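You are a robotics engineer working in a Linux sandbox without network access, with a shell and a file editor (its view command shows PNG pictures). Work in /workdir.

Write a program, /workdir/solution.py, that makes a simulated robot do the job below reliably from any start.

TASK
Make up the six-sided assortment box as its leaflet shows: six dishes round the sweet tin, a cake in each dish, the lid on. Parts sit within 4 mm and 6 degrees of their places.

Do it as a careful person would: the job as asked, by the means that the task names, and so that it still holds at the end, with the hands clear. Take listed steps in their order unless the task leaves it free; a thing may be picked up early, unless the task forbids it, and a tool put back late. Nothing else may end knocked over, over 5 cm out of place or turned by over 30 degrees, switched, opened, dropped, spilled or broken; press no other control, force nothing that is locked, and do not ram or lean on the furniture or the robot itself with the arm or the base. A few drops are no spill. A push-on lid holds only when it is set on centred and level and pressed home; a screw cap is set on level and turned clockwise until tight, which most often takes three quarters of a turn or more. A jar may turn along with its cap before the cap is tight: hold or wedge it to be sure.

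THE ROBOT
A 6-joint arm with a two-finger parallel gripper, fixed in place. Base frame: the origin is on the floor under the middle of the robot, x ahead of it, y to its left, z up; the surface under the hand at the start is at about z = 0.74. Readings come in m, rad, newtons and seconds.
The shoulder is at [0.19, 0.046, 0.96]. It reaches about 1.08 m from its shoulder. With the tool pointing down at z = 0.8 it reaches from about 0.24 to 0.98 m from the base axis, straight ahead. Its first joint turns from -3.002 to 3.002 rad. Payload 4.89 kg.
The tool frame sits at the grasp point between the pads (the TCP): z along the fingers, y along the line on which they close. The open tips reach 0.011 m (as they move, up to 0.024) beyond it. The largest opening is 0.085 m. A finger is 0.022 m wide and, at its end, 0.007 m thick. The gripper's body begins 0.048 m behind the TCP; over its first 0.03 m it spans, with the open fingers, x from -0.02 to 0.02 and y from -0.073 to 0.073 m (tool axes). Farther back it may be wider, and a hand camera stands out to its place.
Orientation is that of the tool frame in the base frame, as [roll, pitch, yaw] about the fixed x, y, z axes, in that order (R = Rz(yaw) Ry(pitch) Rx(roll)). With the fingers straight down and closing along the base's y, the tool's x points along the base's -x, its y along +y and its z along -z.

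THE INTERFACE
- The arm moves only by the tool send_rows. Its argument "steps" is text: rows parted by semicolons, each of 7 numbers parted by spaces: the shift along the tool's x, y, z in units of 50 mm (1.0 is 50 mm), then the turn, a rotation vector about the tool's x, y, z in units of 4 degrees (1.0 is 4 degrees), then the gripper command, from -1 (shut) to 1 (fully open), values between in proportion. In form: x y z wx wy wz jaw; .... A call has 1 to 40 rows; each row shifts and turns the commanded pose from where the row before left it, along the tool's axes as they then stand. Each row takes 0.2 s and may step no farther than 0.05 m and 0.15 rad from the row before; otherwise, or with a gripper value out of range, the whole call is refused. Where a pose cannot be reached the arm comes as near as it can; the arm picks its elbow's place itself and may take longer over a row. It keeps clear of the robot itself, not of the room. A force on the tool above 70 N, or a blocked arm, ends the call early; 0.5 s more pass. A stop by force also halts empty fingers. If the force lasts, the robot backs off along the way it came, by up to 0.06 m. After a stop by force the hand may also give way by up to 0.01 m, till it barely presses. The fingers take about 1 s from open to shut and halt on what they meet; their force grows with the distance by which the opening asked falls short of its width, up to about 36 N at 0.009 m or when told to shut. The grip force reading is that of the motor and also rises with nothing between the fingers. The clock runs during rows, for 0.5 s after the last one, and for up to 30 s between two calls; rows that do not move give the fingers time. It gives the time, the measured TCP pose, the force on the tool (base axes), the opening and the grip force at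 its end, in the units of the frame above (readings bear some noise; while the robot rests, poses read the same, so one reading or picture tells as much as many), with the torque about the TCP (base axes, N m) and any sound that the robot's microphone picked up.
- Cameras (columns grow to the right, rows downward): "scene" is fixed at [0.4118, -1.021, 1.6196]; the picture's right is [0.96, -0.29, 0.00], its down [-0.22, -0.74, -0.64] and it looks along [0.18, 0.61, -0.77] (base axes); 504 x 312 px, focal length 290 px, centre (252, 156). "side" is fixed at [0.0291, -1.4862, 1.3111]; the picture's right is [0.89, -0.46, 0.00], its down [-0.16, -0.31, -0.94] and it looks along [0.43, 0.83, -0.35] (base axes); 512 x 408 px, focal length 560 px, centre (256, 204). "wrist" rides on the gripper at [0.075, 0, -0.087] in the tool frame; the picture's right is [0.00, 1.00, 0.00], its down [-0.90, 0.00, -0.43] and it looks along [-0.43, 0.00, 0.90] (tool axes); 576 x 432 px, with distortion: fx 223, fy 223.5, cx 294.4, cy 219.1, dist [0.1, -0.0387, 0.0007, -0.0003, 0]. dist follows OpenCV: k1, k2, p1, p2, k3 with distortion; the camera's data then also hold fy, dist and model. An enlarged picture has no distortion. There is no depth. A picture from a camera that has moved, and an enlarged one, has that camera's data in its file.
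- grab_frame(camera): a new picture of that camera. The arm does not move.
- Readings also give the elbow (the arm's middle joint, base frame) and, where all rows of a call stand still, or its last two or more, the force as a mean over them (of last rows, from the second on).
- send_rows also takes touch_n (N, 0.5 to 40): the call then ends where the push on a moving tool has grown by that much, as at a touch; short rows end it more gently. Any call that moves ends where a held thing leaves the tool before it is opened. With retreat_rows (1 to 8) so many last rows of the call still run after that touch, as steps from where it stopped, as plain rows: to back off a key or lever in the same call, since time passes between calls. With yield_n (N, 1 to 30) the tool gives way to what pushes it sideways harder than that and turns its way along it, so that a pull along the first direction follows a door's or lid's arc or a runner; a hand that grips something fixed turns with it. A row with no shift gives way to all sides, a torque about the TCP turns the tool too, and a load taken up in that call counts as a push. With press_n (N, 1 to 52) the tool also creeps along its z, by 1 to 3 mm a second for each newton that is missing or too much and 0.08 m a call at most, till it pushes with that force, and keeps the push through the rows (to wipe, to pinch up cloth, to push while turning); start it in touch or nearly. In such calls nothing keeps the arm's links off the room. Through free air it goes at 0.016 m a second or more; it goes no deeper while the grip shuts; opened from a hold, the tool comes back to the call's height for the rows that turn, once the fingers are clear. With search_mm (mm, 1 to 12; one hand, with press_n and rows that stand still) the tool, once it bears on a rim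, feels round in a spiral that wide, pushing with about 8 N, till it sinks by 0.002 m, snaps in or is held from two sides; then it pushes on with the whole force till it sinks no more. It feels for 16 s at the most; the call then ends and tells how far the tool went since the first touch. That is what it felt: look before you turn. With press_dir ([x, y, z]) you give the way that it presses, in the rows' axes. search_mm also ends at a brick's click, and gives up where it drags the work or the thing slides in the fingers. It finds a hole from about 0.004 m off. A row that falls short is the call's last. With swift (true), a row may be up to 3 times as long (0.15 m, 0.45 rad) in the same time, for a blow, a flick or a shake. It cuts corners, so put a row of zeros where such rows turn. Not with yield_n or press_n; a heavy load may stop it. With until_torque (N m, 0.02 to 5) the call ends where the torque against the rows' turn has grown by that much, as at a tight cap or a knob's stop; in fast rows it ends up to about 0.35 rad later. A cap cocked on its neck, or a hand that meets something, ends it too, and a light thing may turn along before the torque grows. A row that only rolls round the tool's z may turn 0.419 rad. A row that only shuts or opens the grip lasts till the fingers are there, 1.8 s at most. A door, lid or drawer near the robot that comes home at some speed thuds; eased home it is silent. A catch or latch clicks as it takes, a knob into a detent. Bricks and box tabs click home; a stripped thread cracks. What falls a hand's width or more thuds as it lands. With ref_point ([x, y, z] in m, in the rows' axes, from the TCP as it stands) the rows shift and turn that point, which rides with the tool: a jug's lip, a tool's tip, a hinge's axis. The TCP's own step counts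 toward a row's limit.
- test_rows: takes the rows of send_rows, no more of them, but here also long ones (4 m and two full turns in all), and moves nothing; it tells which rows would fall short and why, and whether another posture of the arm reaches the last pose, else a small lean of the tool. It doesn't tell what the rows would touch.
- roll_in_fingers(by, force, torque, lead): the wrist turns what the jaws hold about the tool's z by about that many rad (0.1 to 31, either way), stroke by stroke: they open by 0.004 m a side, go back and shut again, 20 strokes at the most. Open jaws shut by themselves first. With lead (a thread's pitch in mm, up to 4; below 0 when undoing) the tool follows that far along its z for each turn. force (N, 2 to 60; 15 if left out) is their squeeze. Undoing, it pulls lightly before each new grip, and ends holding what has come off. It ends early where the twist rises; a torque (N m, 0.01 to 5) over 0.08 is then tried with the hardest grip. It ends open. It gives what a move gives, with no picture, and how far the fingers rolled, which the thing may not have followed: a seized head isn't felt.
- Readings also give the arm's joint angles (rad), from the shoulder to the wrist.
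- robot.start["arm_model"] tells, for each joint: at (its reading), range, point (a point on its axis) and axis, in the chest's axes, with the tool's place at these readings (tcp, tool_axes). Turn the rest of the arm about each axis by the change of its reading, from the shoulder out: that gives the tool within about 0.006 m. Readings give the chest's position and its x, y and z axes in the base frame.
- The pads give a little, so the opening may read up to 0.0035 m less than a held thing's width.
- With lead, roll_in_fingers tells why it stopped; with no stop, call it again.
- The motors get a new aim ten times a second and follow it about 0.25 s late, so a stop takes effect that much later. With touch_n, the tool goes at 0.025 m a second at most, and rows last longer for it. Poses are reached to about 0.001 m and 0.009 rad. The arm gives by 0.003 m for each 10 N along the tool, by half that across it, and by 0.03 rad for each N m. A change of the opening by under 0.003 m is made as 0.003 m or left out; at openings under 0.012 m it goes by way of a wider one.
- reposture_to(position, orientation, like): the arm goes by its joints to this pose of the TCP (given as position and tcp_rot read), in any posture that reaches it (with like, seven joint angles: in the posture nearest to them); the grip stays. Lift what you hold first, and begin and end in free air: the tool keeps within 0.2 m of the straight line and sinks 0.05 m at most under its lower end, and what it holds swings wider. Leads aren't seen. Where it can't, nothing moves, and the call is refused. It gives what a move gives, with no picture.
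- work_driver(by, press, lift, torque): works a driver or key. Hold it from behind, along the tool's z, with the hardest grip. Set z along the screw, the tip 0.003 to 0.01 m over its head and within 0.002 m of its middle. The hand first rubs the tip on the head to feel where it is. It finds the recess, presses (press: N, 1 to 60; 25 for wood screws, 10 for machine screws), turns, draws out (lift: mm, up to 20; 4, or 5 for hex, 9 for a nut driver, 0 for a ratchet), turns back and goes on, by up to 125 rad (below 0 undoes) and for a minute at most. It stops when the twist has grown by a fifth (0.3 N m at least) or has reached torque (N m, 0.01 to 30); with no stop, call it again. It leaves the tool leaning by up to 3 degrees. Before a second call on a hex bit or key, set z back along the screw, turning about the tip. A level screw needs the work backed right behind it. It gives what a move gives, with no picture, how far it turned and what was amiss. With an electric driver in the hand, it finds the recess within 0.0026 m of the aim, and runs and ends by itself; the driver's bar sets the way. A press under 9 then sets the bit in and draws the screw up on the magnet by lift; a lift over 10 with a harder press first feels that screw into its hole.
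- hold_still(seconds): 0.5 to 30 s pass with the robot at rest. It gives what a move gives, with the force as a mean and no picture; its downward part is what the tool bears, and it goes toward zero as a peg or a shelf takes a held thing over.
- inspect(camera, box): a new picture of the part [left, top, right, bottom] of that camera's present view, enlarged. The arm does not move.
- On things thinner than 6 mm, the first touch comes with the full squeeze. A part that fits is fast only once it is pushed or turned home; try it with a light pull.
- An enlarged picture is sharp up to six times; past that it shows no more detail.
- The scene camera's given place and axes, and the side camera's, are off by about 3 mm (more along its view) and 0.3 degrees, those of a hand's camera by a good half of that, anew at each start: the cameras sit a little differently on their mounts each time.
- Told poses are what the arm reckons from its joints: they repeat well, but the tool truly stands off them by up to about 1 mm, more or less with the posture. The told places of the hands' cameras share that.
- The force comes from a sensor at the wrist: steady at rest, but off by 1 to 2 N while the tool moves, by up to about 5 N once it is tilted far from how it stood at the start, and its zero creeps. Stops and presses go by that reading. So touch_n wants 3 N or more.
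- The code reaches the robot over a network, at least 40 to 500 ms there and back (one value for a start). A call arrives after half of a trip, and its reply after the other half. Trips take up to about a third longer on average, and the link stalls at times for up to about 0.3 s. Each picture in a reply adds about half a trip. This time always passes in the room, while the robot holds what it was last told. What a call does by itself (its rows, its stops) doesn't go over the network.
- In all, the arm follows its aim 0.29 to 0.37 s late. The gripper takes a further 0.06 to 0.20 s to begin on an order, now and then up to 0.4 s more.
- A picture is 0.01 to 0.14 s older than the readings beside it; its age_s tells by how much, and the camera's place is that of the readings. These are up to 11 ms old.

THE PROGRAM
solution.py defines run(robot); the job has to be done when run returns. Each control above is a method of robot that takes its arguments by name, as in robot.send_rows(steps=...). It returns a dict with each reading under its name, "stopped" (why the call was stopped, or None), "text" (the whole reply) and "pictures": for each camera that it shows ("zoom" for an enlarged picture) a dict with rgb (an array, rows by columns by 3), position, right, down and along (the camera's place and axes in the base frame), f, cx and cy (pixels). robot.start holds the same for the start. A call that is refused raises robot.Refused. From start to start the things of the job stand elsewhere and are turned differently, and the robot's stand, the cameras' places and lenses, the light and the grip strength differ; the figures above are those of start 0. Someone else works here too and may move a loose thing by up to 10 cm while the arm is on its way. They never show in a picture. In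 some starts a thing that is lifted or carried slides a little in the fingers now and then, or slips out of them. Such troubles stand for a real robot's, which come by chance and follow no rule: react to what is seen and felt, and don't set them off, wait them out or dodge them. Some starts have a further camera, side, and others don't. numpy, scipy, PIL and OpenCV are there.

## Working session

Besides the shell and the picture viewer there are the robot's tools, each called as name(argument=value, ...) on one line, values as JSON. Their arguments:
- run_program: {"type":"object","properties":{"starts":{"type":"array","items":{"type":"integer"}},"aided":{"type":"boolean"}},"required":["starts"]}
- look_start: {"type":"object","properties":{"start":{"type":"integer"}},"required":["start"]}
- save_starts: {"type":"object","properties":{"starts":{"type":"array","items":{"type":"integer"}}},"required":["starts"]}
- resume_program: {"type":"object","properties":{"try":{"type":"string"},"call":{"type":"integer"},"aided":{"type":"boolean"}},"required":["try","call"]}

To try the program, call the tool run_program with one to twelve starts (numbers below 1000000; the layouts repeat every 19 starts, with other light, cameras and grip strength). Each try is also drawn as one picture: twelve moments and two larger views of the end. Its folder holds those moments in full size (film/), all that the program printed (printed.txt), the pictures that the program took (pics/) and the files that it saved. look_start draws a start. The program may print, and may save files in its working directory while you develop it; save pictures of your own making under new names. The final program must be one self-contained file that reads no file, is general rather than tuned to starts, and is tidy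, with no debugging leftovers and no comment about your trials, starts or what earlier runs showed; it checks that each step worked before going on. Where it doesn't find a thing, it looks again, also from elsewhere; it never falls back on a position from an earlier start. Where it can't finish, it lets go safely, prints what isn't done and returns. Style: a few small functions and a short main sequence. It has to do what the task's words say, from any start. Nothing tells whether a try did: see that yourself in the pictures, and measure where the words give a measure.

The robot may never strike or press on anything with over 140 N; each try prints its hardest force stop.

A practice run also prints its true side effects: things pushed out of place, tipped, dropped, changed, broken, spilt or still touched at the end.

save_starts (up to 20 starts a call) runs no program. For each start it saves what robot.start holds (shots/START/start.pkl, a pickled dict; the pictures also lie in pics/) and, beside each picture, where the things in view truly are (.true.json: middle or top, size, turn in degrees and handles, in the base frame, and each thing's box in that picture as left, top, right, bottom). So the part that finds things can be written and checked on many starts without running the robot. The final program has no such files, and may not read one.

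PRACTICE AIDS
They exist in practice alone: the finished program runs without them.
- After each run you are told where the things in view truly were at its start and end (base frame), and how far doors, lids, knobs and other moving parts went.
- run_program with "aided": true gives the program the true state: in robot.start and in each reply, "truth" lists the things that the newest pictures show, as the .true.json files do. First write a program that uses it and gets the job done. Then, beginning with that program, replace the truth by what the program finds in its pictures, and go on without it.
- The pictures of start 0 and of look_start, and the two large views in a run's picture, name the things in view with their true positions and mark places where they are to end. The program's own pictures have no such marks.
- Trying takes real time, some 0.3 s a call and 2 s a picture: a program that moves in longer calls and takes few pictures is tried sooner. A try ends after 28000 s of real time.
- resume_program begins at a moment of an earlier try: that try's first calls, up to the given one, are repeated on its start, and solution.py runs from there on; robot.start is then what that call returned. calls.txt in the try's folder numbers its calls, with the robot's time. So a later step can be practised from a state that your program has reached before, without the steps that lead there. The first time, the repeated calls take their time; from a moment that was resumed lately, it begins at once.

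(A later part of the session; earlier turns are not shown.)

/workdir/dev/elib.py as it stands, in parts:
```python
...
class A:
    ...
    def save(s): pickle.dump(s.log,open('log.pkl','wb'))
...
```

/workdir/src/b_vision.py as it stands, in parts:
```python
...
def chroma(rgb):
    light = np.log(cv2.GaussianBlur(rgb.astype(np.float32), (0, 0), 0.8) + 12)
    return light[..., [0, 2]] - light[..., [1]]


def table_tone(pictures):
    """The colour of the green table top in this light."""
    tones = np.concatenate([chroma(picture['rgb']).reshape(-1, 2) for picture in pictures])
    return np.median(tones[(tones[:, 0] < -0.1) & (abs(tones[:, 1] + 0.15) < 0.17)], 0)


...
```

run_program(starts=[58,59,60,61,62,63,64,65,66,67,68,69])

```text
start 58: the program ran to its end; ended at 757 s after 426 calls; force stops 0; side effects: none; picture: runs/050_start58/film.png
truly, at the start (base frame, m): assortment box base middle [0.763, 0.089, 0.752], turned -93.0 degrees; wedge dish middle [0.531, 0.35, 0.749], turned -59.0 degrees; wedge dish middle [0.545, 0.501, 0.749], turned 90.0 degrees; wedge dish middle [0.716, 0.319, 0.749], turned 103.0 degrees; wedge dish middle [0.689, 0.478, 0.749], turned -112.0 degrees; wedge dish middle [0.834, 0.323, 0.749], turned -91.0 degrees; wedge dish middle [0.928, 0.479, 0.749], turned 118.0 degrees; lotus cake middle [0.462, 0.142, 0.755], turned -150.0 degrees; mung bean cake middle [0.485, -0.144, 0.755], turned 123.0 degrees; taro cake middle [0.576, -0.241, 0.761], turned -174.0 degrees; lotus cake middle [0.482, -0.009, 0.755], turned -22.0 degrees; mung bean cake middle [0.587, 0.163, 0.755], turned 31.0 degrees; taro cake middle [0.547, -0.307, 0.76], turned 100.0 degrees; round sweet tin middle [0.783, -0.224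, 0.762], turned -93.0 degrees; assortment box lid middle [0.78, -0.185, 0.778], turned -60.0 degrees; cake board middle [0.582, -0.11, 0.743], turned -90.0 degrees
truly, at the end (base frame, m): assortment box base middle [0.762, 0.089, 0.752], turned -94.0 degrees; wedge dish middle [0.732, 0.152, 0.754], turned 26.0 degrees; wedge dish middle [0.724, 0.031, 0.754], turned 146.0 degrees; wedge dish middle [0.832, 0.085, 0.754], turned -94.0 degrees; wedge dish middle [0.693, 0.094, 0.754], turned 86.0 degrees; wedge dish middle [0.801, 0.147, 0.754], turned -34.0 degrees; wedge dish middle [0.793, 0.027, 0.754], turned -154.0 degrees; lotus cake middle [0.688, 0.095, 0.764], turned -153.0 degrees; mung bean cake middle [0.719, 0.027, 0.764], turned 146.0 degrees; taro cake middle [0.728, 0.156, 0.764], turned -154.0 degrees; lotus cake middle [0.838, 0.086, 0.764], turned -33.0 degrees; mung bean cake middle [0.804, 0.151, 0.764], turned 26.0 degrees; taro cake middle [0.795, 0.023, 0.764], turned 147.0 degrees; round sweet tin middle [0.762, 0.09, 0.767], turned -97.0 degrees; assortment box lid middle [0.762, 0.09, 0.79], turned -34.0 degrees; cake board middle [0.582, -0.11, 0.743], turned -90.0 degrees

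start 59: the program ran to its end; ended at 882 s after 542 calls; force stops 0; side effects: none; picture: runs/050_start59/film.png
truly, at the start (base frame, m): assortment box base middle [0.766, -0.304, 0.752], turned -88.0 degrees; wedge dish middle [0.431, -0.099, 0.749], turned 153.0 degrees; wedge dish middle [0.464, 0.072, 0.749], turned 165.0 degrees; wedge dish middle [0.693, -0.071, 0.749], turned 100.0 degrees; wedge dish middle [0.656, 0.1, 0.749], turned -56.0 degrees; wedge dish middle [0.83, -0.015, 0.749], turned 24.0 degrees; wedge dish middle [0.991, 0.067, 0.749], turned 159.0 degrees; lotus cake middle [0.573, -0.2, 0.755], turned 140.0 degrees; mung bean cake middle [0.395, -0.523, 0.755], turned -20.0 degrees; taro cake middle [0.601, -0.302, 0.761], turned 2.0 degrees; lotus cake middle [0.429, -0.435, 0.755], turned 60.0 degrees; mung bean cake middle [0.478, -0.248, 0.755], turned 115.0 degrees; taro cake middle [0.471, -0.733, 0.755], turned -140.0 degrees; round sweet tin middle [0.739, -0.636, 0.762], turned -68.0 degrees; assortment box lid middle [0.78, -0.585, 0.778], turned -60.0 degrees; flat sweet carton middle [0.74, 0.27, 0.785], turned 0.0 degrees
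truly, at the end (base frame, m): assortment box base middle [0.766, -0.303, 0.752], turned -88.0 degrees; wedge dish middle [0.73, -0.243, 0.754], turned 32.0 degrees; wedge dish middle [0.732, -0.364, 0.754], turned 152.0 degrees; wedge dish middle [0.836, -0.302, 0.754], turned -88.0 degrees; wedge dish middle [0.696, -0.305, 0.754], turned 92.0 degrees; wedge dish middle [0.799, -0.241, 0.754], turned -28.0 degrees; wedge dish middle [0.802, -0.362, 0.754], turned -148.0 degrees; lotus cake middle [0.841, -0.299, 0.764], turned 151.0 degrees; mung bean cake middle [0.73, -0.37, 0.764], turned -27.0 degrees; taro cake middle [0.727, -0.24, 0.764], turned -27.0 degrees; lotus cake middle [0.693, -0.306, 0.764], turned 33.0 degrees; mung bean cake middle [0.802, -0.238, 0.764], turned 91.0 degrees; taro cake middle [0.806, -0.367, 0.764], turned -148.0 degrees; round sweet tin middle [0.766, -0.303, 0.767], turned -65.0 degrees; assortment box lid middle [0.765, -0.303, 0.79], turned -28.0 degrees; cake board middle [0.582, -0.51, 0.743], turned -90.0 degrees
Part 1: the move was stopped: stopped in row 18: the held thing left the tool; the commanded pose is now the measured one.
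Part 1: the dish is not in the fingers.
Part 3: the move was stopped: stopped in row 15: the held thing left the tool; the commanded pose is now the measured one.
Part 14: the lid does not go down into its place.

start 60: the program ran to its end; ended at 638 s after 402 calls; force stops 0; side effects: none; picture: runs/050_start60/film.png
truly, at the start (base frame, m): assortment box base middle [0.827, -0.025, 0.752], turned -87.0 degrees; wedge dish middle [0.527, 0.121, 0.749], turned 26.0 degrees; wedge dish middle [0.54, 0.262, 0.749], turned 179.0 degrees; wedge dish middle [0.695, 0.196, 0.749], turned 150.0 degrees; wedge dish middle [0.68, 0.395, 0.749], turned -30.0 degrees; wedge dish middle [0.855, 0.226, 0.749], turned -115.0 degrees; wedge dish middle [1.013, 0.332, 0.749], turned -101.0 degrees; lotus cake middle [0.654, 0.007, 0.761], turned 173.0 degrees; mung bean cake middle [0.624, -0.33, 0.761], turned 88.0 degrees; taro cake middle [0.632, -0.172, 0.761], turned -90.0 degrees; lotus cake middle [0.589, -0.461, 0.755], turned 4.0 degrees; mung bean cake middle [0.522, -0.092, 0.755], turned -39.0 degrees; taro cake middle [0.504, -0.18, 0.755], turned -103.0 degrees; round sweet tin middle [0.524, -0.331, 0.762], turned 42.0 degrees; assortment box lid middle [0.83, -0.285, 0.778], turned -60.0 degrees
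truly, at the end (base frame, m): assortment box base middle [0.828, -0.024, 0.752], turned -88.0 degrees; wedge dish middle [0.791, 0.035, 0.754], turned 32.0 degrees; wedge dish middle [0.759, -0.026, 0.754], turned 93.0 degrees; wedge dish middle [0.86, 0.038, 0.754], turned -28.0 degrees; wedge dish middle [0.796, -0.087, 0.754], turned 152.0 degrees; wedge dish middle [0.898, -0.022, 0.754], turned -87.0 degrees; wedge dish middle [0.865, -0.083, 0.754], turned -147.0 degrees; lotus cake middle [0.904, -0.021, 0.764], turned 153.0 degrees; mung bean cake middle [0.793, -0.092, 0.764], turned 94.0 degrees; taro cake middle [0.787, 0.04, 0.764], turned -88.0 degrees; lotus cake middle [0.753, -0.028, 0.764], turned 32.0 degrees; mung bean cake middle [0.863, 0.042, 0.764], turned -27.0 degrees; taro cake middle [0.869, -0.088, 0.764], turned -87.0 degrees; round sweet tin middle [0.828, -0.025, 0.767], turned 44.0 degrees; assortment box lid middle [0.828, -0.025, 0.79], turned -88.0 degrees; assortment box leaflet middle [1.064, 0.0, 0.873], turned -90.0 degrees
Part 6: the move was stopped: stopped in row 5: the held thing left the tool; the commanded pose is now the measured one.

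start 61: the program ran to its end; ended at 753 s after 448 calls; force stops 0; side effects: none; picture: runs/050_start61/film.png
truly, at the start (base frame, m): assortment box base middle [0.819, -0.053, 0.752], turned -88.0 degrees; wedge dish middle [0.61, 0.175, 0.749], turned -116.0 degrees; wedge dish middle [0.648, 0.328, 0.749], turned 89.0 degrees; wedge dish middle [0.784, 0.189, 0.749], turned -92.0 degrees; wedge dish middle [0.766, 0.346, 0.749], turned 111.0 degrees; wedge dish middle [0.901, 0.181, 0.749], turned 101.0 degrees; wedge dish middle [0.915, 0.336, 0.749], turned -3.0 degrees; lotus cake middle [0.588, -0.317, 0.758], turned 86.0 degrees; mung bean cake middle [0.592, -0.377, 0.759], turned -90.0 degrees; taro cake middle [0.607, -0.173, 0.761], turned -2.0 degrees; lotus cake middle [0.54, -0.203, 0.755], turned 115.0 degrees; mung bean cake middle [0.544, 0.034, 0.755], turned -130.0 degrees; taro cake middle [0.479, -0.37, 0.755], turned 155.0 degrees; round sweet tin middle [0.85, -0.383, 0.762], turned -81.0 degrees; assortment box lid middle [0.83, -0.335, 0.778], turned -60.0 degrees; cake board middle [0.632, -0.26, 0.743], turned -90.0 degrees
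truly, at the end (base frame, m): assortment box base middle [0.821, -0.053, 0.752], turned -88.0 degrees; wedge dish middle [0.854, 0.009, 0.754], turned -28.0 degrees; wedge dish middle [0.751, -0.053, 0.754], turned 92.0 degrees; wedge dish middle [0.891, -0.051, 0.754], turned -88.0 degrees; wedge dish middle [0.785, 0.007, 0.754], turned 32.0 degrees; wedge dish middle [0.786, -0.114, 0.754], turned 152.0 degrees; wedge dish middle [0.858, -0.112, 0.754], turned -148.0 degrees; lotus cake middle [0.746, -0.055, 0.764], turned 152.0 degrees; mung bean cake middle [0.785, -0.12, 0.764], turned -86.0 degrees; taro cake middle [0.781, 0.012, 0.764], turned -28.0 degrees; lotus cake middle [0.896, -0.05, 0.764], turned 92.0 degrees; mung bean cake middle [0.856, 0.014, 0.764], turned -147.0 degrees; taro cake middle [0.861, -0.116, 0.764], turned 152.0 degrees; round sweet tin middle [0.821, -0.052, 0.767], turned -79.0 degrees; assortment box lid middle [0.821, -0.053, 0.79], turned -89.0 degrees; cake board middle [0.632, -0.26, 0.743], turned -90.0 degrees
Part 11: the move was stopped: stopped in row 5: the held thing left the tool; the commanded pose is now the measured one.

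start 62: the program ran to its end; ended at 764 s after 412 calls; force stops 0; side effects: none; picture: runs/050_start62/film.png
truly, at the start (base frame, m): assortment box base middle [0.752, 0.093, 0.752], turned -88.0 degrees; wedge dish middle [0.472, 0.282, 0.749], turned -90.0 degrees; wedge dish middle [0.559, 0.481, 0.749], turned 30.0 degrees; wedge dish middle [0.691, 0.318, 0.749], turned 107.0 degrees; wedge dish middle [0.718, 0.502, 0.749], turned -77.0 degrees; wedge dish middle [0.827, 0.339, 0.749], turned 74.0 degrees; wedge dish middle [0.987, 0.433, 0.749], turned -136.0 degrees; lotus cake middle [0.504, 0.112, 0.755], turned 172.0 degrees; mung bean cake middle [0.582, -0.224, 0.761], turned -90.0 degrees; taro cake middle [0.496, -0.077, 0.755], turned -126.0 degrees; lotus cake middle [0.504, -0.17, 0.755], turned -111.0 degrees; mung bean cake middle [0.494, 0.001, 0.755], turned -49.0 degrees; taro cake middle [0.504, -0.258, 0.755], turned 114.0 degrees; round sweet tin middle [0.428, -0.216, 0.762], turned 95.0 degrees; assortment box lid middle [0.78, -0.185, 0.778], turned -60.0 degrees; flat sweet carton middle [0.74, 0.67, 0.785], turned 0.0 degrees
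truly, at the end (base frame, m): assortment box base middle [0.751, 0.096, 0.752], turned -90.0 degrees; wedge dish middle [0.716, 0.156, 0.754], turned 30.0 degrees; wedge dish middle [0.681, 0.095, 0.754], turned 90.0 degrees; wedge dish middle [0.821, 0.096, 0.754], turned -90.0 degrees; wedge dish middle [0.716, 0.036, 0.754], turned 151.0 degrees; wedge dish middle [0.786, 0.156, 0.754], turned -30.0 degrees; wedge dish middle [0.786, 0.035, 0.754], turned -150.0 degrees; lotus cake middle [0.827, 0.098, 0.764], turned 151.0 degrees; mung bean cake middle [0.716, 0.03, 0.764], turned -89.0 degrees; taro cake middle [0.713, 0.16, 0.764], turned -90.0 degrees; lotus cake middle [0.676, 0.096, 0.764], turned -90.0 degrees; mung bean cake middle [0.789, 0.16, 0.764], turned -30.0 degrees; taro cake middle [0.789, 0.032, 0.764], turned 91.0 degrees; round sweet tin middle [0.751, 0.096, 0.767], turned 95.0 degrees; assortment box lid middle [0.751, 0.096, 0.79], turned -90.0 degrees; cake board middle [0.582, -0.11, 0.743], turned -90.0 degrees
Part 9: the mung no longer lies where it was.

start 63: the program ran to its end; ended at 770 s after 371 calls; force stops 0; side effects: none; picture: runs/050_start63/film.png
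truly, at the start (base frame, m): assortment box base middle [0.768, -0.329, 0.752], turned -87.0 degrees; wedge dish middle [0.455, -0.205, 0.749], turned -179.0 degrees; wedge dish middle [0.614, 0.078, 0.749], turned 96.0 degrees; wedge dish middle [0.708, -0.085, 0.749], turned -172.0 degrees; wedge dish middle [0.74, 0.049, 0.749], turned -87.0 degrees; wedge dish middle [0.398, -0.074, 0.749], turned -82.0 degrees; wedge dish middle [1.017, -0.003, 0.749], turned -103.0 degrees; lotus cake middle [0.587, -0.364, 0.761], turned -98.0 degrees; mung bean cake middle [0.54, -0.463, 0.759], turned 75.0 degrees; taro cake middle [0.491, -0.318, 0.755], turned -124.0 degrees; lotus cake middle [0.483, -0.75, 0.755], turned 176.0 degrees; mung bean cake middle [0.479, -0.393, 0.755], turned -71.0 degrees; taro cake middle [0.451, -0.647, 0.755], turned 104.0 degrees; round sweet tin middle [0.71, -0.749, 0.762], turned -56.0 degrees; assortment box lid middle [0.78, -0.585, 0.778], turned -60.0 degrees
truly, at the end (base frame, m): assortment box base middle [0.766, -0.329, 0.752], turned -88.0 degrees; wedge dish middle [0.731, -0.27, 0.754], turned 32.0 degrees; wedge dish middle [0.733, -0.391, 0.754], turned 152.0 degrees; wedge dish middle [0.836, -0.327, 0.754], turned -88.0 degrees; wedge dish middle [0.799, -0.268, 0.754], turned -28.0 degrees; wedge dish middle [0.696, -0.332, 0.754], turned 92.0 degrees; wedge dish middle [0.804, -0.388, 0.754], turned -148.0 degrees; lotus cake middle [0.841, -0.327, 0.764], turned -88.0 degrees; mung bean cake middle [0.801, -0.263, 0.764], turned 95.0 degrees; taro cake middle [0.727, -0.266, 0.764], turned -148.0 degrees; lotus cake middle [0.692, -0.333, 0.764], turned 153.0 degrees; mung bean cake middle [0.732, -0.396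, 0.764], turned -88.0 degrees; taro cake middle [0.806, -0.393, 0.764], turned 92.0 degrees; round sweet tin middle [0.767, -0.329, 0.767], turned -54.0 degrees; assortment box lid middle [0.766, -0.328, 0.79], turned -88.0 degrees; cake board middle [0.582, -0.51, 0.743], turned -90.0 degrees

start 64: the program ran to its end; ended at 827 s after 455 calls; force stops 0; side effects: none; picture: runs/050_start64/film.png
truly, at the start (base frame, m): assortment box base middle [0.691, 0.38, 0.752], turned -48.0 degrees; wedge dish middle [0.345, 0.393, 0.749], turned -11.0 degrees; wedge dish middle [0.247, 0.514, 0.749], turned -111.0 degrees; wedge dish middle [0.465, 0.499, 0.749], turned 127.0 degrees; wedge dish middle [0.365, 0.663, 0.749], turned -54.0 degrees; wedge dish middle [0.575, 0.614, 0.749], turned -46.0 degrees; wedge dish middle [0.58, 0.83, 0.749], turned -42.0 degrees; lotus cake middle [0.492, 0.341, 0.755], turned -146.0 degrees; mung bean cake middle [0.614, 0.075, 0.755], turned 118.0 degrees; taro cake middle [0.441, 0.217, 0.755], turned -163.0 degrees; lotus cake middle [0.728, 0.095, 0.761], turned -45.0 degrees; mung bean cake middle [0.603, 0.225, 0.761], turned -140.0 degrees; taro cake middle [0.801, -0.114, 0.755], turned -161.0 degrees; round sweet tin middle [0.722, -0.063, 0.762], turned -159.0 degrees; assortment box lid middle [0.895, 0.208, 0.778], turned -15.0 degrees; cake board middle [0.701, 0.121, 0.743], turned -45.0 degrees
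truly, at the end (base frame, m): assortment box base middle [0.688, 0.38, 0.752], turned -48.0 degrees; wedge dish middle [0.622, 0.402, 0.754], turned 72.0 degrees; wedge dish middle [0.635, 0.334, 0.754], turned 132.0 degrees; wedge dish middle [0.674, 0.448, 0.754], turned 12.0 degrees; wedge dish middle [0.702, 0.311, 0.754], turned -168.0 degrees; wedge dish middle [0.74, 0.426, 0.754], turned -48.0 degrees; wedge dish middle [0.755, 0.359, 0.754], turned -108.0 degrees; lotus cake middle [0.745, 0.43, 0.764], turned -108.0 degrees; mung bean cake middle [0.704, 0.306, 0.764], turned 132.0 degrees; taro cake middle [0.618, 0.403, 0.764], turned -169.0 degrees; lotus cake middle [0.633, 0.33, 0.764], turned 12.0 degrees; mung bean cake middle [0.673, 0.452, 0.764], turned -168.0 degrees; taro cake middle [0.759, 0.356, 0.764], turned -169.0 degrees; round sweet tin middle [0.689, 0.379, 0.767], turned -147.0 degrees; assortment box lid middle [0.688, 0.381, 0.79], turned 12.0 degrees; cake board middle [0.701, 0.121, 0.743], turned -45.0 degrees
Part 11: the lotus is not in the fingers.
Part 11: the lotus is not in the fingers.
Part 11: the lotus is not in the fingers.
Part 11: the lotus is not in the fingers.

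start 65: the program ran to its end; ended at 881 s after 456 calls; force stops 0; side effects: none; picture: runs/050_start65/film.png
truly, at the start (base frame, m): assortment box base middle [0.816, -0.133, 0.752], turned -88.0 degrees; wedge dish middle [0.66, 0.152, 0.749], turned -84.0 degrees; wedge dish middle [0.427, 0.194, 0.749], turned -97.0 degrees; wedge dish middle [0.585, 0.007, 0.749], turned -3.0 degrees; wedge dish middle [0.82, 0.3, 0.749], turned -89.0 degrees; wedge dish middle [0.905, 0.11, 0.749], turned -93.0 degrees; wedge dish middle [1.032, 0.279, 0.749], turned 57.0 degrees; lotus cake middle [0.75, 0.067, 0.755], turned 57.0 degrees; mung bean cake middle [0.511, -0.427, 0.755], turned 17.0 degrees; taro cake middle [0.477, -0.224, 0.755], turned 130.0 degrees; lotus cake middle [0.507, -0.108, 0.755], turned -50.0 degrees; mung bean cake middle [0.552, 0.112, 0.755], turned -19.0 degrees; taro cake middle [0.599, -0.195, 0.76], turned 55.0 degrees; round sweet tin middle [0.814, -0.462, 0.762], turned -53.0 degrees; assortment box lid middle [0.83, -0.385, 0.778], turned -60.0 degrees
truly, at the end (base frame, m): assortment box base middle [0.816, -0.135, 0.752], turned -88.0 degrees; wedge dish middle [0.849, -0.073, 0.754], turned -28.0 degrees; wedge dish middle [0.783, -0.196, 0.754], turned 152.0 degrees; wedge dish middle [0.886, -0.131, 0.754], turned -88.0 degrees; wedge dish middle [0.78, -0.076, 0.754], turned 32.0 degrees; wedge dish middle [0.746, -0.136, 0.754], turned 92.0 degrees; wedge dish middle [0.854, -0.194, 0.754], turned -148.0 degrees; lotus cake middle [0.892, -0.132, 0.764], turned 32.0 degrees; mung bean cake middle [0.781, -0.202, 0.764], turned 32.0 degrees; taro cake middle [0.857, -0.199, 0.764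], turned 151.0 degrees; lotus cake middle [0.741, -0.138, 0.764], turned -27.0 degrees; mung bean cake middle [0.853, -0.068, 0.764], turned -28.0 degrees; taro cake middle [0.777, -0.072, 0.764], turned 35.0 degrees; round sweet tin middle [0.816, -0.135, 0.767], turned -51.0 degrees; assortment box lid middle [0.816, -0.135, 0.79], turned -87.0 degrees; assortment box leaflet middle [1.064, -0.1, 0.873], turned -90.0 degrees
Part 4: the dish no longer lies where it was.

start 66: the program ran to its end; ended at 686 s after 378 calls; force stops 0; side effects: none; picture: runs/050_start66/film.png
truly, at the start (base frame, m): assortment box base middle [0.87, -0.201, 0.752], turned -89.0 degrees; wedge dish middle [0.622, -0.008, 0.749], turned 88.0 degrees; wedge dish middle [0.56, 0.179, 0.749], turned -7.0 degrees; wedge dish middle [0.836, 0.025, 0.749], turned 91.0 degrees; wedge dish middle [0.773, 0.195, 0.749], turned -83.0 degrees; wedge dish middle [0.948, 0.029, 0.749], turned -101.0 degrees; wedge dish middle [0.893, 0.204, 0.749], turned 84.0 degrees; lotus cake middle [0.555, -0.212, 0.755], turned 66.0 degrees; mung bean cake middle [0.648, -0.373, 0.76], turned 8.0 degrees; taro cake middle [0.472, -0.363, 0.755], turned -141.0 degrees; lotus cake middle [0.663, -0.121, 0.755], turned 139.0 degrees; mung bean cake middle [0.569, -0.29, 0.755], turned -10.0 degrees; taro cake middle [0.668, -0.63, 0.761], turned 141.0 degrees; round sweet tin middle [0.773, -0.594, 0.762], turned -121.0 degrees; assortment box lid middle [0.88, -0.485, 0.778], turned -60.0 degrees; flat sweet carton middle [0.84, 0.37, 0.785], turned 0.0 degrees
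truly, at the end (base frame, m): assortment box base middle [0.87, -0.2, 0.752], turned -90.0 degrees; wedge dish middle [0.904, -0.138, 0.754], turned -30.0 degrees; wedge dish middle [0.8, -0.199, 0.754], turned 90.0 degrees; wedge dish middle [0.94, -0.199, 0.754], turned -90.0 degrees; wedge dish middle [0.835, -0.139, 0.754], turned 30.0 degrees; wedge dish middle [0.906, -0.26, 0.754], turned -150.0 degrees; wedge dish middle [0.835, -0.26, 0.754], turned 150.0 degrees; lotus cake middle [0.795, -0.201, 0.764], turned 31.0 degrees; mung bean cake middle [0.906, -0.136, 0.764], turned 31.0 degrees; taro cake middle [0.832, -0.134, 0.764], turned -150.0 degrees; lotus cake middle [0.945, -0.201, 0.764], turned 151.0 degrees; mung bean cake middle [0.833, -0.265, 0.764], turned -30.0 degrees; taro cake middle [0.908, -0.263, 0.764], turned 150.0 degrees; round sweet tin middle [0.869, -0.2, 0.767], turned -120.0 degrees; assortment box lid middle [0.87, -0.2, 0.79], turned -90.0 degrees; cake board middle [0.682, -0.41, 0.743], turned -90.0 degrees
Part 3: the dish no longer lies where it was.

start 67: the program ran to its end; ended at 697 s after 412 calls; force stops 0; side effects: none; picture: runs/050_start67/film.png
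truly, at the start (base frame, m): assortment box base middle [0.763, 0.049, 0.752], turned -89.0 degrees; wedge dish middle [0.518, 0.314, 0.749], turned -10.0 degrees; wedge dish middle [0.474, 0.44, 0.749], turned 177.0 degrees; wedge dish middle [0.678, 0.276, 0.749], turned 111.0 degrees; wedge dish middle [0.658, 0.445, 0.749], turned -28.0 degrees; wedge dish middle [0.838, 0.282, 0.749], turned -95.0 degrees; wedge dish middle [0.946, 0.442, 0.749], turned 142.0 degrees; lotus cake middle [0.573, 0.159, 0.755], turned 121.0 degrees; mung bean cake middle [0.469, -0.017, 0.755], turned -169.0 degrees; taro cake middle [0.497, 0.22, 0.755], turned -123.0 degrees; lotus cake middle [0.389, -0.231, 0.755], turned -159.0 degrees; mung bean cake middle [0.459, 0.058, 0.755], turned 48.0 degrees; taro cake middle [0.462, -0.096, 0.755], turned 140.0 degrees; round sweet tin middle [0.661, -0.388, 0.762], turned -104.0 degrees; assortment box lid middle [0.792, -0.269, 0.778], turned -65.0 degrees; flat sweet carton middle [0.74, 0.62, 0.785], turned 0.0 degrees
truly, at the end (base frame, m): assortment box base middle [0.763, 0.05, 0.752], turned -89.0 degrees; wedge dish middle [0.728, 0.111, 0.754], turned 31.0 degrees; wedge dish middle [0.729, -0.011, 0.754], turned 151.0 degrees; wedge dish middle [0.798, 0.111, 0.754], turned -29.0 degrees; wedge dish middle [0.693, 0.05, 0.754], turned 91.0 degrees; wedge dish middle [0.833, 0.051, 0.754], turned -89.0 degrees; wedge dish middle [0.799, -0.01, 0.754], turned -149.0 degrees; lotus cake middle [0.838, 0.051, 0.764], turned 91.0 degrees; mung bean cake middle [0.727, -0.016, 0.764], turned -150.0 degrees; taro cake middle [0.725, 0.114, 0.764], turned -90.0 degrees; lotus cake middle [0.69, 0.049, 0.764], turned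 -150.0 degrees; mung bean cake middle [0.8, 0.115, 0.764], turned 31.0 degrees; taro cake middle [0.802, -0.014, 0.764], turned 151.0 degrees; round sweet tin middle [0.763, 0.051, 0.767], turned -103.0 degrees; assortment box lid middle [0.764, 0.05, 0.79], turned -89.0 degrees; cake board middle [0.582, -0.16, 0.743], turned -90.0 degrees
Part 1: the dish no longer lies where it was.

start 68: the program ran to its end; ended at 789 s after 447 calls; force stops 0; side effects: none; picture: runs/050_start68/film.png
truly, at the start (base frame, m): assortment box base middle [0.767, -0.408, 0.752], turned -85.0 degrees; wedge dish middle [0.569, -0.175, 0.749], turned -171.0 degrees; wedge dish middle [0.595, -0.018, 0.749], turned 97.0 degrees; wedge dish middle [0.72, -0.17, 0.749], turned 84.0 degrees; wedge dish middle [0.736, 0.0, 0.749], turned -100.0 degrees; wedge dish middle [0.825, -0.171, 0.749], turned -83.0 degrees; wedge dish middle [0.98, -0.042, 0.749], turned 165.0 degrees; lotus cake middle [0.489, -0.479, 0.755], turned 57.0 degrees; mung bean cake middle [0.479, -0.402, 0.755], turned 89.0 degrees; taro cake middle [0.591, -0.3, 0.755], turned 35.0 degrees; lotus cake middle [0.395, -0.604, 0.755], turned -60.0 degrees; mung bean cake middle [0.471, -0.336, 0.755], turned 80.0 degrees; taro cake middle [0.556, -0.599, 0.761], turned 39.0 degrees; round sweet tin middle [0.698, -0.699, 0.762], turned -114.0 degrees; assortment box lid middle [0.78, -0.685, 0.778], turned -60.0 degrees; flat sweet carton middle [0.74, 0.17, 0.785], turned 0.0 degrees
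truly, at the end (base frame, m): assortment box base middle [0.766, -0.407, 0.752], turned -85.0 degrees; wedge dish middle [0.726, -0.349, 0.754], turned 35.0 degrees; wedge dish middle [0.696, -0.413, 0.754], turned 95.0 degrees; wedge dish middle [0.796, -0.344, 0.754], turned -25.0 degrees; wedge dish middle [0.735, -0.47, 0.754], turned 155.0 degrees; wedge dish middle [0.835, -0.4, 0.754], turned -85.0 degrees; wedge dish middle [0.806, -0.464, 0.754], turned -144.0 degrees; lotus cake middle [0.841, -0.4, 0.764], turned 95.0 degrees; mung bean cake middle [0.796, -0.339, 0.764], turned 95.0 degrees; taro cake middle [0.723, -0.347, 0.764], turned 35.0 degrees; lotus cake middle [0.691, -0.413, 0.764], turned -85.0 degrees; mung bean cake middle [0.734, -0.476, 0.764], turned 94.0 degrees; taro cake middle [0.809, -0.469, 0.764], turned 35.0 degrees; round sweet tin middle [0.765, -0.406, 0.767], turned -109.0 degrees; assortment box lid middle [0.765, -0.406, 0.79], turned -85.0 degrees; cake board middle [0.582, -0.61, 0.743], turned -90.0 degrees
Part 2: the move was stopped: stopped in row 5: the held thing left the tool; the commanded pose is now the measured one.
Part 9: the move was stopped: stopped in row 1: the held thing left the tool; the commanded pose is now the measured one.
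Part 14: the move was stopped: stopped in row 5: the held thing left the tool; the commanded pose is now the measured one.

start 69: the program ran to its end; ended at 767 s after 465 calls; force stops 0; side effects: none; picture: runs/050_start69/film.png
truly, at the start (base frame, m): assortment box base middle [0.759, 0.036, 0.752], turned -87.0 degrees; wedge dish middle [0.508, 0.334, 0.749], turned -1.0 degrees; wedge dish middle [0.521, 0.485, 0.749], turned 172.0 degrees; wedge dish middle [0.952, 0.389, 0.749], turned 52.0 degrees; wedge dish middle [0.656, 0.349, 0.749], turned -102.0 degrees; wedge dish middle [0.779, 0.27, 0.749], turned -92.0 degrees; wedge dish middle [0.795, 0.448, 0.749], turned 110.0 degrees; lotus cake middle [0.509, -0.3, 0.755], turned -145.0 degrees; mung bean cake middle [0.486, -0.207, 0.755], turned 97.0 degrees; taro cake middle [0.571, -0.117, 0.761], turned -173.0 degrees; lotus cake middle [0.464, -0.021, 0.755], turned 25.0 degrees; mung bean cake middle [0.584, 0.178, 0.755], turned -72.0 degrees; taro cake middle [0.399, -0.331, 0.755], turned 131.0 degrees; round sweet tin middle [0.765, -0.302, 0.762], turned -121.0 degrees; assortment box lid middle [0.78, -0.235, 0.778], turned -60.0 degrees; cake board middle [0.582, -0.16, 0.743], turned -90.0 degrees
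truly, at the end (base frame, m): assortment box base middle [0.76, 0.037, 0.752], turned -87.0 degrees; wedge dish middle [0.721, 0.096, 0.754], turned 33.0 degrees; wedge dish middle [0.69, 0.034, 0.754], turned 93.0 degrees; wedge dish middle [0.799, -0.021, 0.754], turned -147.0 degrees; wedge dish middle [0.791, 0.1, 0.754], turned -27.0 degrees; wedge dish middle [0.829, 0.041, 0.754], turned -87.0 degrees; wedge dish middle [0.727, -0.025, 0.754], turned 153.0 degrees; lotus cake middle [0.685, 0.034, 0.764], turned -148.0 degrees; mung bean cake middle [0.727, -0.029, 0.764], turned 94.0 degrees; taro cake middle [0.718, 0.1, 0.764], turned -147.0 degrees; lotus cake middle [0.835, 0.042, 0.764], turned 33.0 degrees; mung bean cake middle [0.793, 0.104, 0.764], turned -88.0 degrees; taro cake middle [0.8, -0.026, 0.764], turned 153.0 degrees; round sweet tin middle [0.758, 0.038, 0.767], turned -118.0 degrees; assortment box lid middle [0.76, 0.036, 0.79], turned -87.0 degrees; cake board middle [0.582, -0.16, 0.743], turned -90.0 degrees
```

```bash
cd /workdir && cat > dev/m050.py <<'E'
import numpy as np
D={58:"762 89 -94;732 152 26;724 31 146;832 85 -94;693 94 86;801 147 -34;793 27 -154;688 95 -153;719 27 146;728 156 -154;838 86 -33;804 151 26;795 23 147;762 90 0;762 90 -34",
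59:"766 -303 -88;730 -243 32;732 -364 152;836 -302 -88;696 -305 92;799 -241 -28;802 -362 -148;841 -299 151;730 -370 -27;727 -240 -27;693 -306 33;802 -238 91;806 -367 -148;766 -303 0;765 -303 -28",
60:"828 -24 -88;791 35 32;759 -26 93;860 38 -28;796 -87 152;898 -22 -87;865 -83 -147;904 -21 153;793 -92 94;787 40 -88;753 -28 32;863 42 -27;869 -88 -87;828 -25 0;828 -25 -88",
61:"821 -53 -88;854 9 -28;751 -53 92;891 -51 -88;785 7 32;786 -114 152;858 -112 -148;746 -55 152;785 -120 -86;781 12 -28;896 -50 92;856 14 -147;861 -116 152;821 -52 0;821 -53 -89",
62:"751 96 -90;716 156 30;681 95 90;821 96 -90;716 36 151;786 156 -30;786 35 -150;827 98 151;716 30 -89;713 160 -90;676 96 -90;789 160 -30;789 32 91;751 96 0;751 96 -90",
63:"766 -329 -88;731 -270 32;733 -391 152;836 -327 -88;799 -268 -28;696 -332 92;804 -388 -148;841 -327 -88;801 -263 95;727 -266 -148;692 -333 153;732 -396 -88;806 -393 92;767 -329 0;766 -328 -88",
64:"688 380 -48;622 402 72;635 334 132;674 448 12;702 311 -168;740 426 -48;755 359 -108;745 430 -108;704 306 132;618 403 -169;633 330 12;673 452 -168;759 356 -169;689 379 0;688 381 12",
65:"816 -135 -88;849 -73 -28;783 -196 152;886 -131 -88;780 -76 32;746 -136 92;854 -194 -148;892 -132 32;781 -202 32;857 -199 151;741 -138 -27;853 -68 -28;777 -72 35;816 -135 0;816 -135 -87",
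66:"870 -200 -90;904 -138 -30;800 -199 90;940 -199 -90;835 -139 30;906 -260 -150;835 -260 150;795 -201 31;906 -136 31;832 -134 -150;945 -201 151;833 -265 -30;908 -263 150;869 -200 0;870 -200 -90",
67:"763 50 -89;728 111 31;729 -11 151;798 111 -29;693 50 91;833 51 -89;799 -10 -149;838 51 91;727 -16 -150;725 114 -90;690 49 -150;800 115 31;802 -14 151;763 51 0;764 50 -89",
68:"766 -407 -85;726 -349 35;696 -413 95;796 -344 -25;735 -470 155;835 -400 -85;806 -464 -144;841 -400 95;796 -339 95;723 -347 35;691 -413 -85;734 -476 94;809 -469 35;765 -406 0;765 -406 -85",
69:"760 37 -87;721 96 33;690 34 93;799 -21 -147;791 100 -27;829 41 -87;727 -25 153;685 34 -148;727 -29 94;718 100 -147;835 42 33;793 104 -88;800 -26 153;758 38 0;760 36 -87"}
for s,t in D.items():
    a=np.array([r.split() for r in t.split(';')],float); b=a[0]; e=[];y=[];slots=[]
    for i,(p,r) in enumerate(zip(a[1:],[70]*6+[75]*6+[0,0])):
        an=np.radians(b[2]+90+60*np.arange(6)); d=np.hypot(b[0]+r*np.cos(an)-p[0],b[1]+r*np.sin(an)-p[1]); e.append(d.min()); slots.append(int(d.argmin()))
        if i!=12: y.append(abs((p[2]-b[2]+30)%60-30))
    print(s,'%.1f mm %.0f deg'%(max(e),max(y)),sorted(slots[:6])==list(range(6)),[k%3 for k in slots[6:12]])
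E
python3 dev/m050.py; ls runs/050_start64/film; python3 - <<'E'
from PIL import Image
o=Image.new('RGB',(1280,720))
for i,s in enumerate(range(58,70)):
    import glob
    f=sorted(glob.glob(f'/workdir/runs/050_start{s}/pics/*.png'))[-1]
    im=Image.open(f).convert('RGB'); im.thumbnail((320,240)); o.paste(im,(i%4*320,i//4*240))
o.save('/workdir/dev/ends050.png'); print(f)
E
```

```text
58 2.5 mm 1 deg True [0, 1, 2, 0, 1, 2]
59 2.0 mm 1 deg True [0, 1, 2, 0, 1, 2]
60 1.8 mm 2 deg True [0, 1, 2, 0, 1, 2]
61 2.4 mm 2 deg True [0, 1, 2, 0, 1, 2]
62 2.7 mm 1 deg True [0, 1, 2, 0, 1, 2]
63 2.1 mm 3 deg True [0, 1, 2, 0, 1, 2]
64 1.5 mm 1 deg True [0, 1, 2, 0, 1, 2]
65 2.0 mm 3 deg True [0, 1, 2, 0, 1, 2]
66 2.0 mm 1 deg True [0, 1, 2, 0, 1, 2]
67 2.0 mm 1 deg True [0, 1, 2, 0, 1, 2]
68 1.7 mm 1 deg True [0, 1, 2, 0, 1, 2]
69 2.2 mm 1 deg True [0, 1, 2, 0, 1, 2]
00_0s.png
01_19s.png
02_65s.png
03_93s.png
04_139s.png
05_185s.png
06_260s.png
07_328s.png
08_462s.png
09_576s.png
10_748s.png
11_827s.png
/workdir/runs/050_start69/pics/512_zoom.png
```

View /workdir/dev/ends050.png

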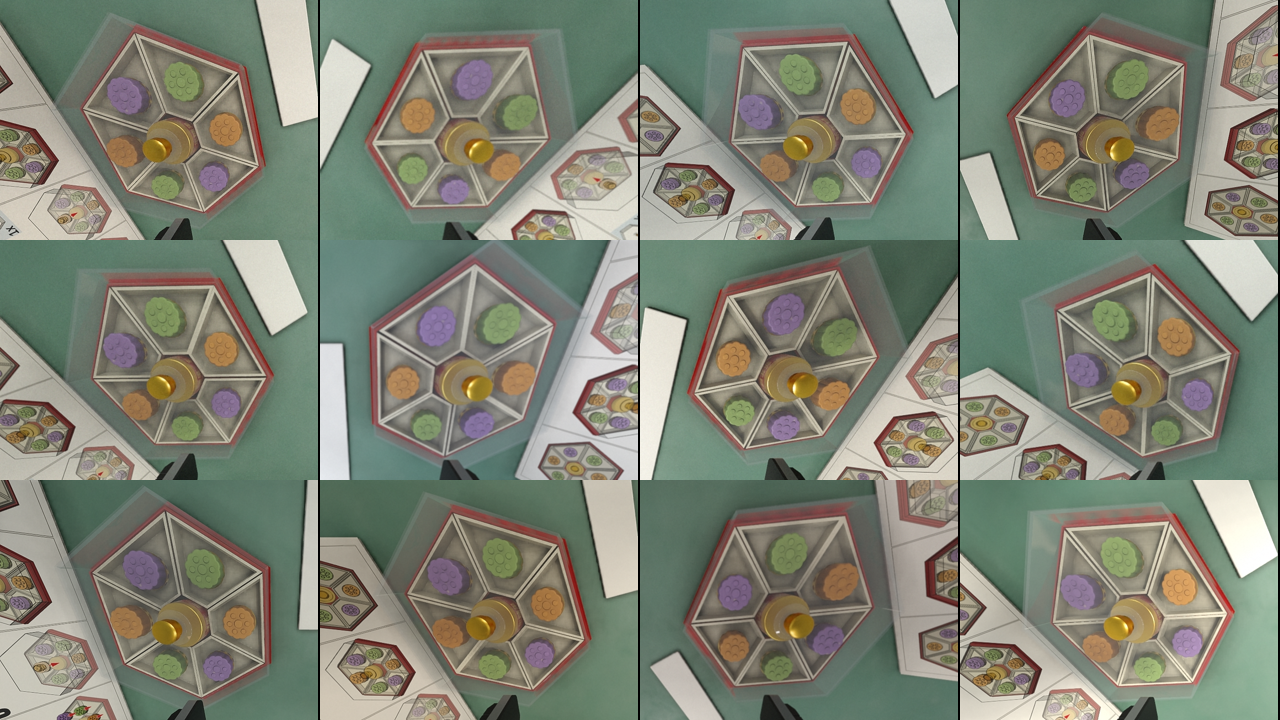

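```bash
cd /workdir && cmp solution.py dev/final_050.py && cmp solution.py runs/050_start64/solution.py && echo same && python3 - <<'E'
import glob,json
from PIL import Image, ImageDraw
fs=sorted(glob.glob('runs/050_start64/pics/*_zoom.png'))
ts=[float(l.split()[1]) for l in open('runs/050_start64/calls.txt') if 'inspect' in l]
print(len(fs),len(ts))
sel=[(t,f) for t,f in zip(ts[-len(fs):],fs) if 535<t<735][:40]
o=Image.new('RGB',(1280,650))
for i,(t,f) in enumerate(sel):
    im=Image.open(f).convert('RGB'); im.thumbnail((160,130)); ImageDraw.Draw(im).text((2,2),'%d'%t,fill=(255,255,0)); o.paste(im,(i%8*160,i//8*130))
o.save('dev/s64.png'); print(len(sel))
E
```

```text
same
156 156
40
```

View /workdir/dev/s64.png

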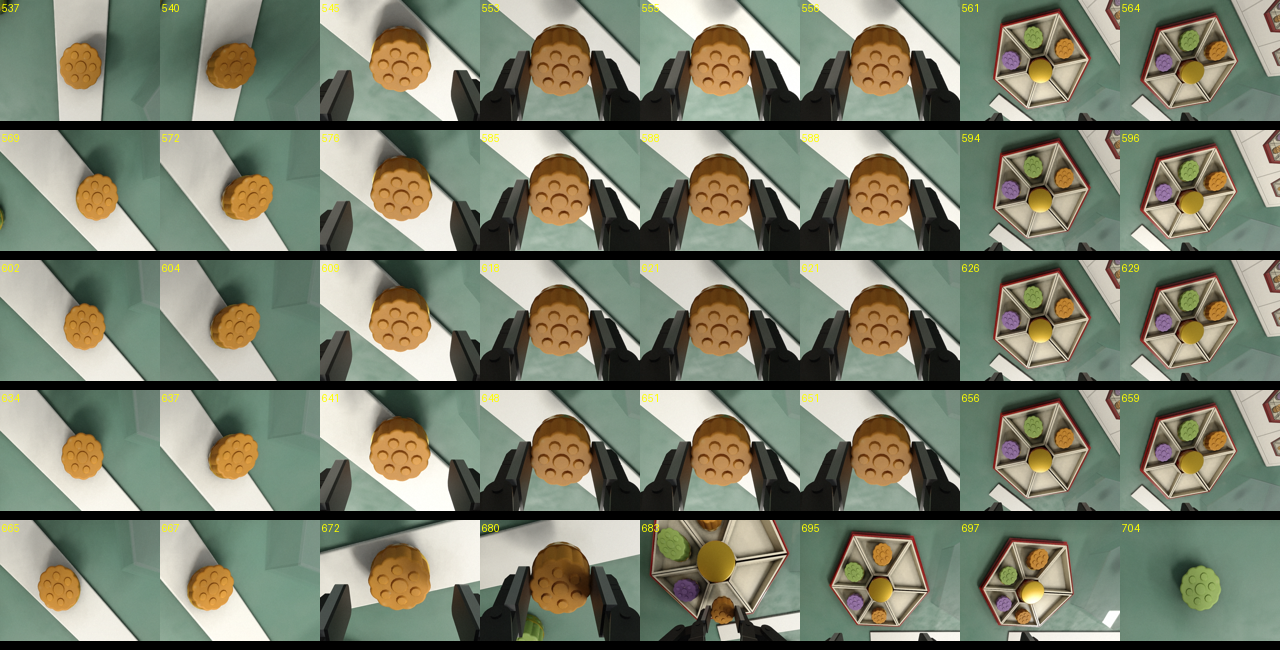

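```bash
cd /workdir
sed -n '1,/^def table_tone/p' src/b_vision.py | head -90; grep -n -A12 "^def share_of\|^def table_tone" src/b_vision.py
```

```text
# ---------------------------------------------------------------- pictures

# Colours as (log red/green, log blue/green), counted from the table's own colour.
TONES = {'table': (0.0, 0.0), 'pale': (0.24, 0.02), 'grey': (0.19, 0.17), 'carton': (0.34, -0.16),
         'red': (1.1, 0.08), 'lotus': (0.53, -0.56), 'mung': (0.06, -0.38), 'taro': (0.42, 0.42),
         'gold': (0.38, -0.92), 'veiled gold': (0.34, -0.42)}
TOP_HUES = {'tin': (-0.5, 0), 'lotus': (1, 0), 'mung': (-1, 0), 'taro': (0, 0.5)}       # from foot to top


def chroma(rgb):
    light = np.log(cv2.GaussianBlur(rgb.astype(np.float32), (0, 0), 0.8) + 12)
    return light[..., [0, 2]] - light[..., [1]]


def table_tone(pictures):
17:def table_tone(pictures):
18-    """The colour of the green table top in this light."""
19-    tones = np.concatenate([chroma(picture['rgb']).reshape(-1, 2) for picture in pictures])
20-    return np.median(tones[(tones[:, 0] < -0.1) & (abs(tones[:, 1] + 0.15) < 0.17)], 0)
21-
22-
23-class View:
24-    """An undistorted picture. mount is the camera's offset and turn from its told place."""
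25-
26-    def __init__(self, picture, tone, mount):
27-        self.rgb = picture['rgb'].astype(np.float32)
28-        self.told = np.array(picture['position'])
29-        self.told_axes = Rotation.from_matrix(np.array([picture[k] for k in ('right', 'down', 'along')]).T).as_matrix()
--
384:def share_of(view, thing, tones):
385-    """How much of the middle of a part's top shows in these tones."""
386-    points = np.linspace(0.1, 0.8, 8)[:, None, None] * thing.shape.outline + UP * thing.shape.face
387-    return sample(view.mask(tones), view.pixels(thing.place(points))).mean()
```

```bash
cd /workdir && sed -n 29,75p src/b_vision.py; grep -n "seems_there\|share_of\|in_fingers" src/*.py; cat > dev/hc.py <<'E'
exec(open('/workdir/dev/lv.py').read())
from PIL import Image
import os
fs=sorted(glob.glob('runs/050_start64/pics/*_zoom.png'))
ts=[float(l.split()[1]) for l in open('runs/050_start64/calls.txt') if 'inspect' in l]
w=sorted(glob.glob('runs/050_start64/pics/*wrist.png'))[0]
tone=table_tone([dict(rgb=np.array(Image.open(w).convert('RGB')))]); np.set_printoptions(precision=2); print(w,tone)
for t,f in zip(ts,fs):
    if int(t) in (537,545,553,555,585,619,648,680):
        im=np.array(Image.open(f).convert('RGB')); h,w=im.shape[:2]; c=(chroma(im)-tone)[int(h*.5):int(h*.62),int(w*.45):int(w*.55)].reshape(-1,2)
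        print(t,np.median(c,0),np.median(im[int(h*.5):int(h*.62),int(w*.45):int(w*.55)].reshape(-1,3),0))
E
python3 dev/hc.py
```

```text
        self.told_axes = Rotation.from_matrix(np.array([picture[k] for k in ('right', 'down', 'along')]).T).as_matrix()
        self.f, self.middle = picture['f'], np.array([picture['cx'], picture['cy']]) - 0.5
        self.remount(mount)
        self.chroma = np.float32(chroma(picture['rgb']) - tone)
        self.tone = ((self.chroma[..., None, :] - np.float32(list(TONES.values()))) ** 2).sum(-1).argmin(-1)
        self.clear = self.clear_of_hand()

    def remount(self, mount):
        self.eye, self.axes = self.told + self.told_axes @ mount[:3], self.told_axes @ turn(mount[3:])

    def clear_of_hand(self):
        """1 where neither the black gripper nor a blank margin fills the picture."""
        rows = (np.arange(len(self.rgb))[:, None] - self.middle[1]) / self.f
        dark = (cv2.blur(self.rgb, (3, 3)).max(2) < 52) & (rows > 0.06)
        dark = cv2.morphologyEx(dark.astype(np.uint8), cv2.MORPH_OPEN, np.ones((5, 5), np.uint8))
        dark = cv2.dilate(dark, np.ones((2 * round(0.012 * self.f) + 1,) * 2, np.uint8))
        return np.float32((dark == 0) & self.rgb.any(2))

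    def pixels(self, points):
        local = (points - self.eye) @ self.axes
        return self.middle + self.f * local[..., :2] / np.maximum(local[..., 2:], 1e-3)

    def hide(self, points):
        """Takes a convex body that is in the way out of the view."""
        corners = cv2.convexHull(np.int32(self.pixels(points).clip(-9999, 9999)))
        cv2.fillConvexPoly(self.clear, corners, 0)

    def without_rims(self, dishes):
        view = copy.copy(self)
        view.clear = self.clear.copy()
        for dish in dishes:
            corners = np.int32(self.pixels(dish.place(0.975 * WEDGE + UP * dish.shape.face)).clip(-9999, 9999))
            cv2.polylines(view.clear, [corners], True, 0, math.ceil(0.006 * self.f / np.linalg.norm(self.eye - dish.p)))
        return view

    def mask(self, tones):
        return np.float32([tones.get(name, 0) for name in TONES])[self.tone]


def sample(image, pixels):
    flat = np.float32(np.clip(pixels, -9, 9999)).reshape(len(pixels), -1, 2)
    return cv2.remap(image, flat, None, cv2.INTER_LINEAR).reshape(pixels.shape[:-1])


def level_grid(middle, span, cell, z):
    """Points of a square map at the height z; rows run along y, columns along x."""
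    steps = np.arange(-round(span / cell), round(span / cell) + 1) * cell
src/b_vision.py:384:def share_of(view, thing, tones):
src/d_bench.py:32:def seems_there(view, part):
src/d_bench.py:35:        return share_of(view, part, {'red': 1}) < 0.1
src/d_bench.py:36:    return share_of(view, part, part.shape.tones) > 0.55
src/d_bench.py:180:            older, shows = step in self.packed and step != newest, seems_there(views[0], part)
src/e_steps.py:73:def in_fingers(bench, view=None):
src/e_steps.py:77:        return seems_there(view or bench.view(thing.body(0.012)), thing.nudged([0, 0, -0.004, 0, 0, 0]))
src/e_steps.py:102:    if not in_fingers(bench, view):
src/e_steps.py:301:            if in_fingers(bench):
src/e_steps.py:304:        if in_fingers(bench):
runs/050_start64/pics/000_wrist.png [-0.2  -0.12]
537.8 [ 0.54 -0.67] [168. 117.  47.]
545.1 [ 0.49 -0.39] [204. 149.  85.]
553.1 [ 0.48 -0.33] [171. 126.  76.]
555.8 [ 0.48 -0.33] [201. 149.  91.]
585.4 [ 0.48 -0.32] [190. 141.  86.]
648.4 [ 0.48 -0.33] [179. 133.  80.]
680.0 [ 0.55 -0.6 ] [133.  90.  38.]
```

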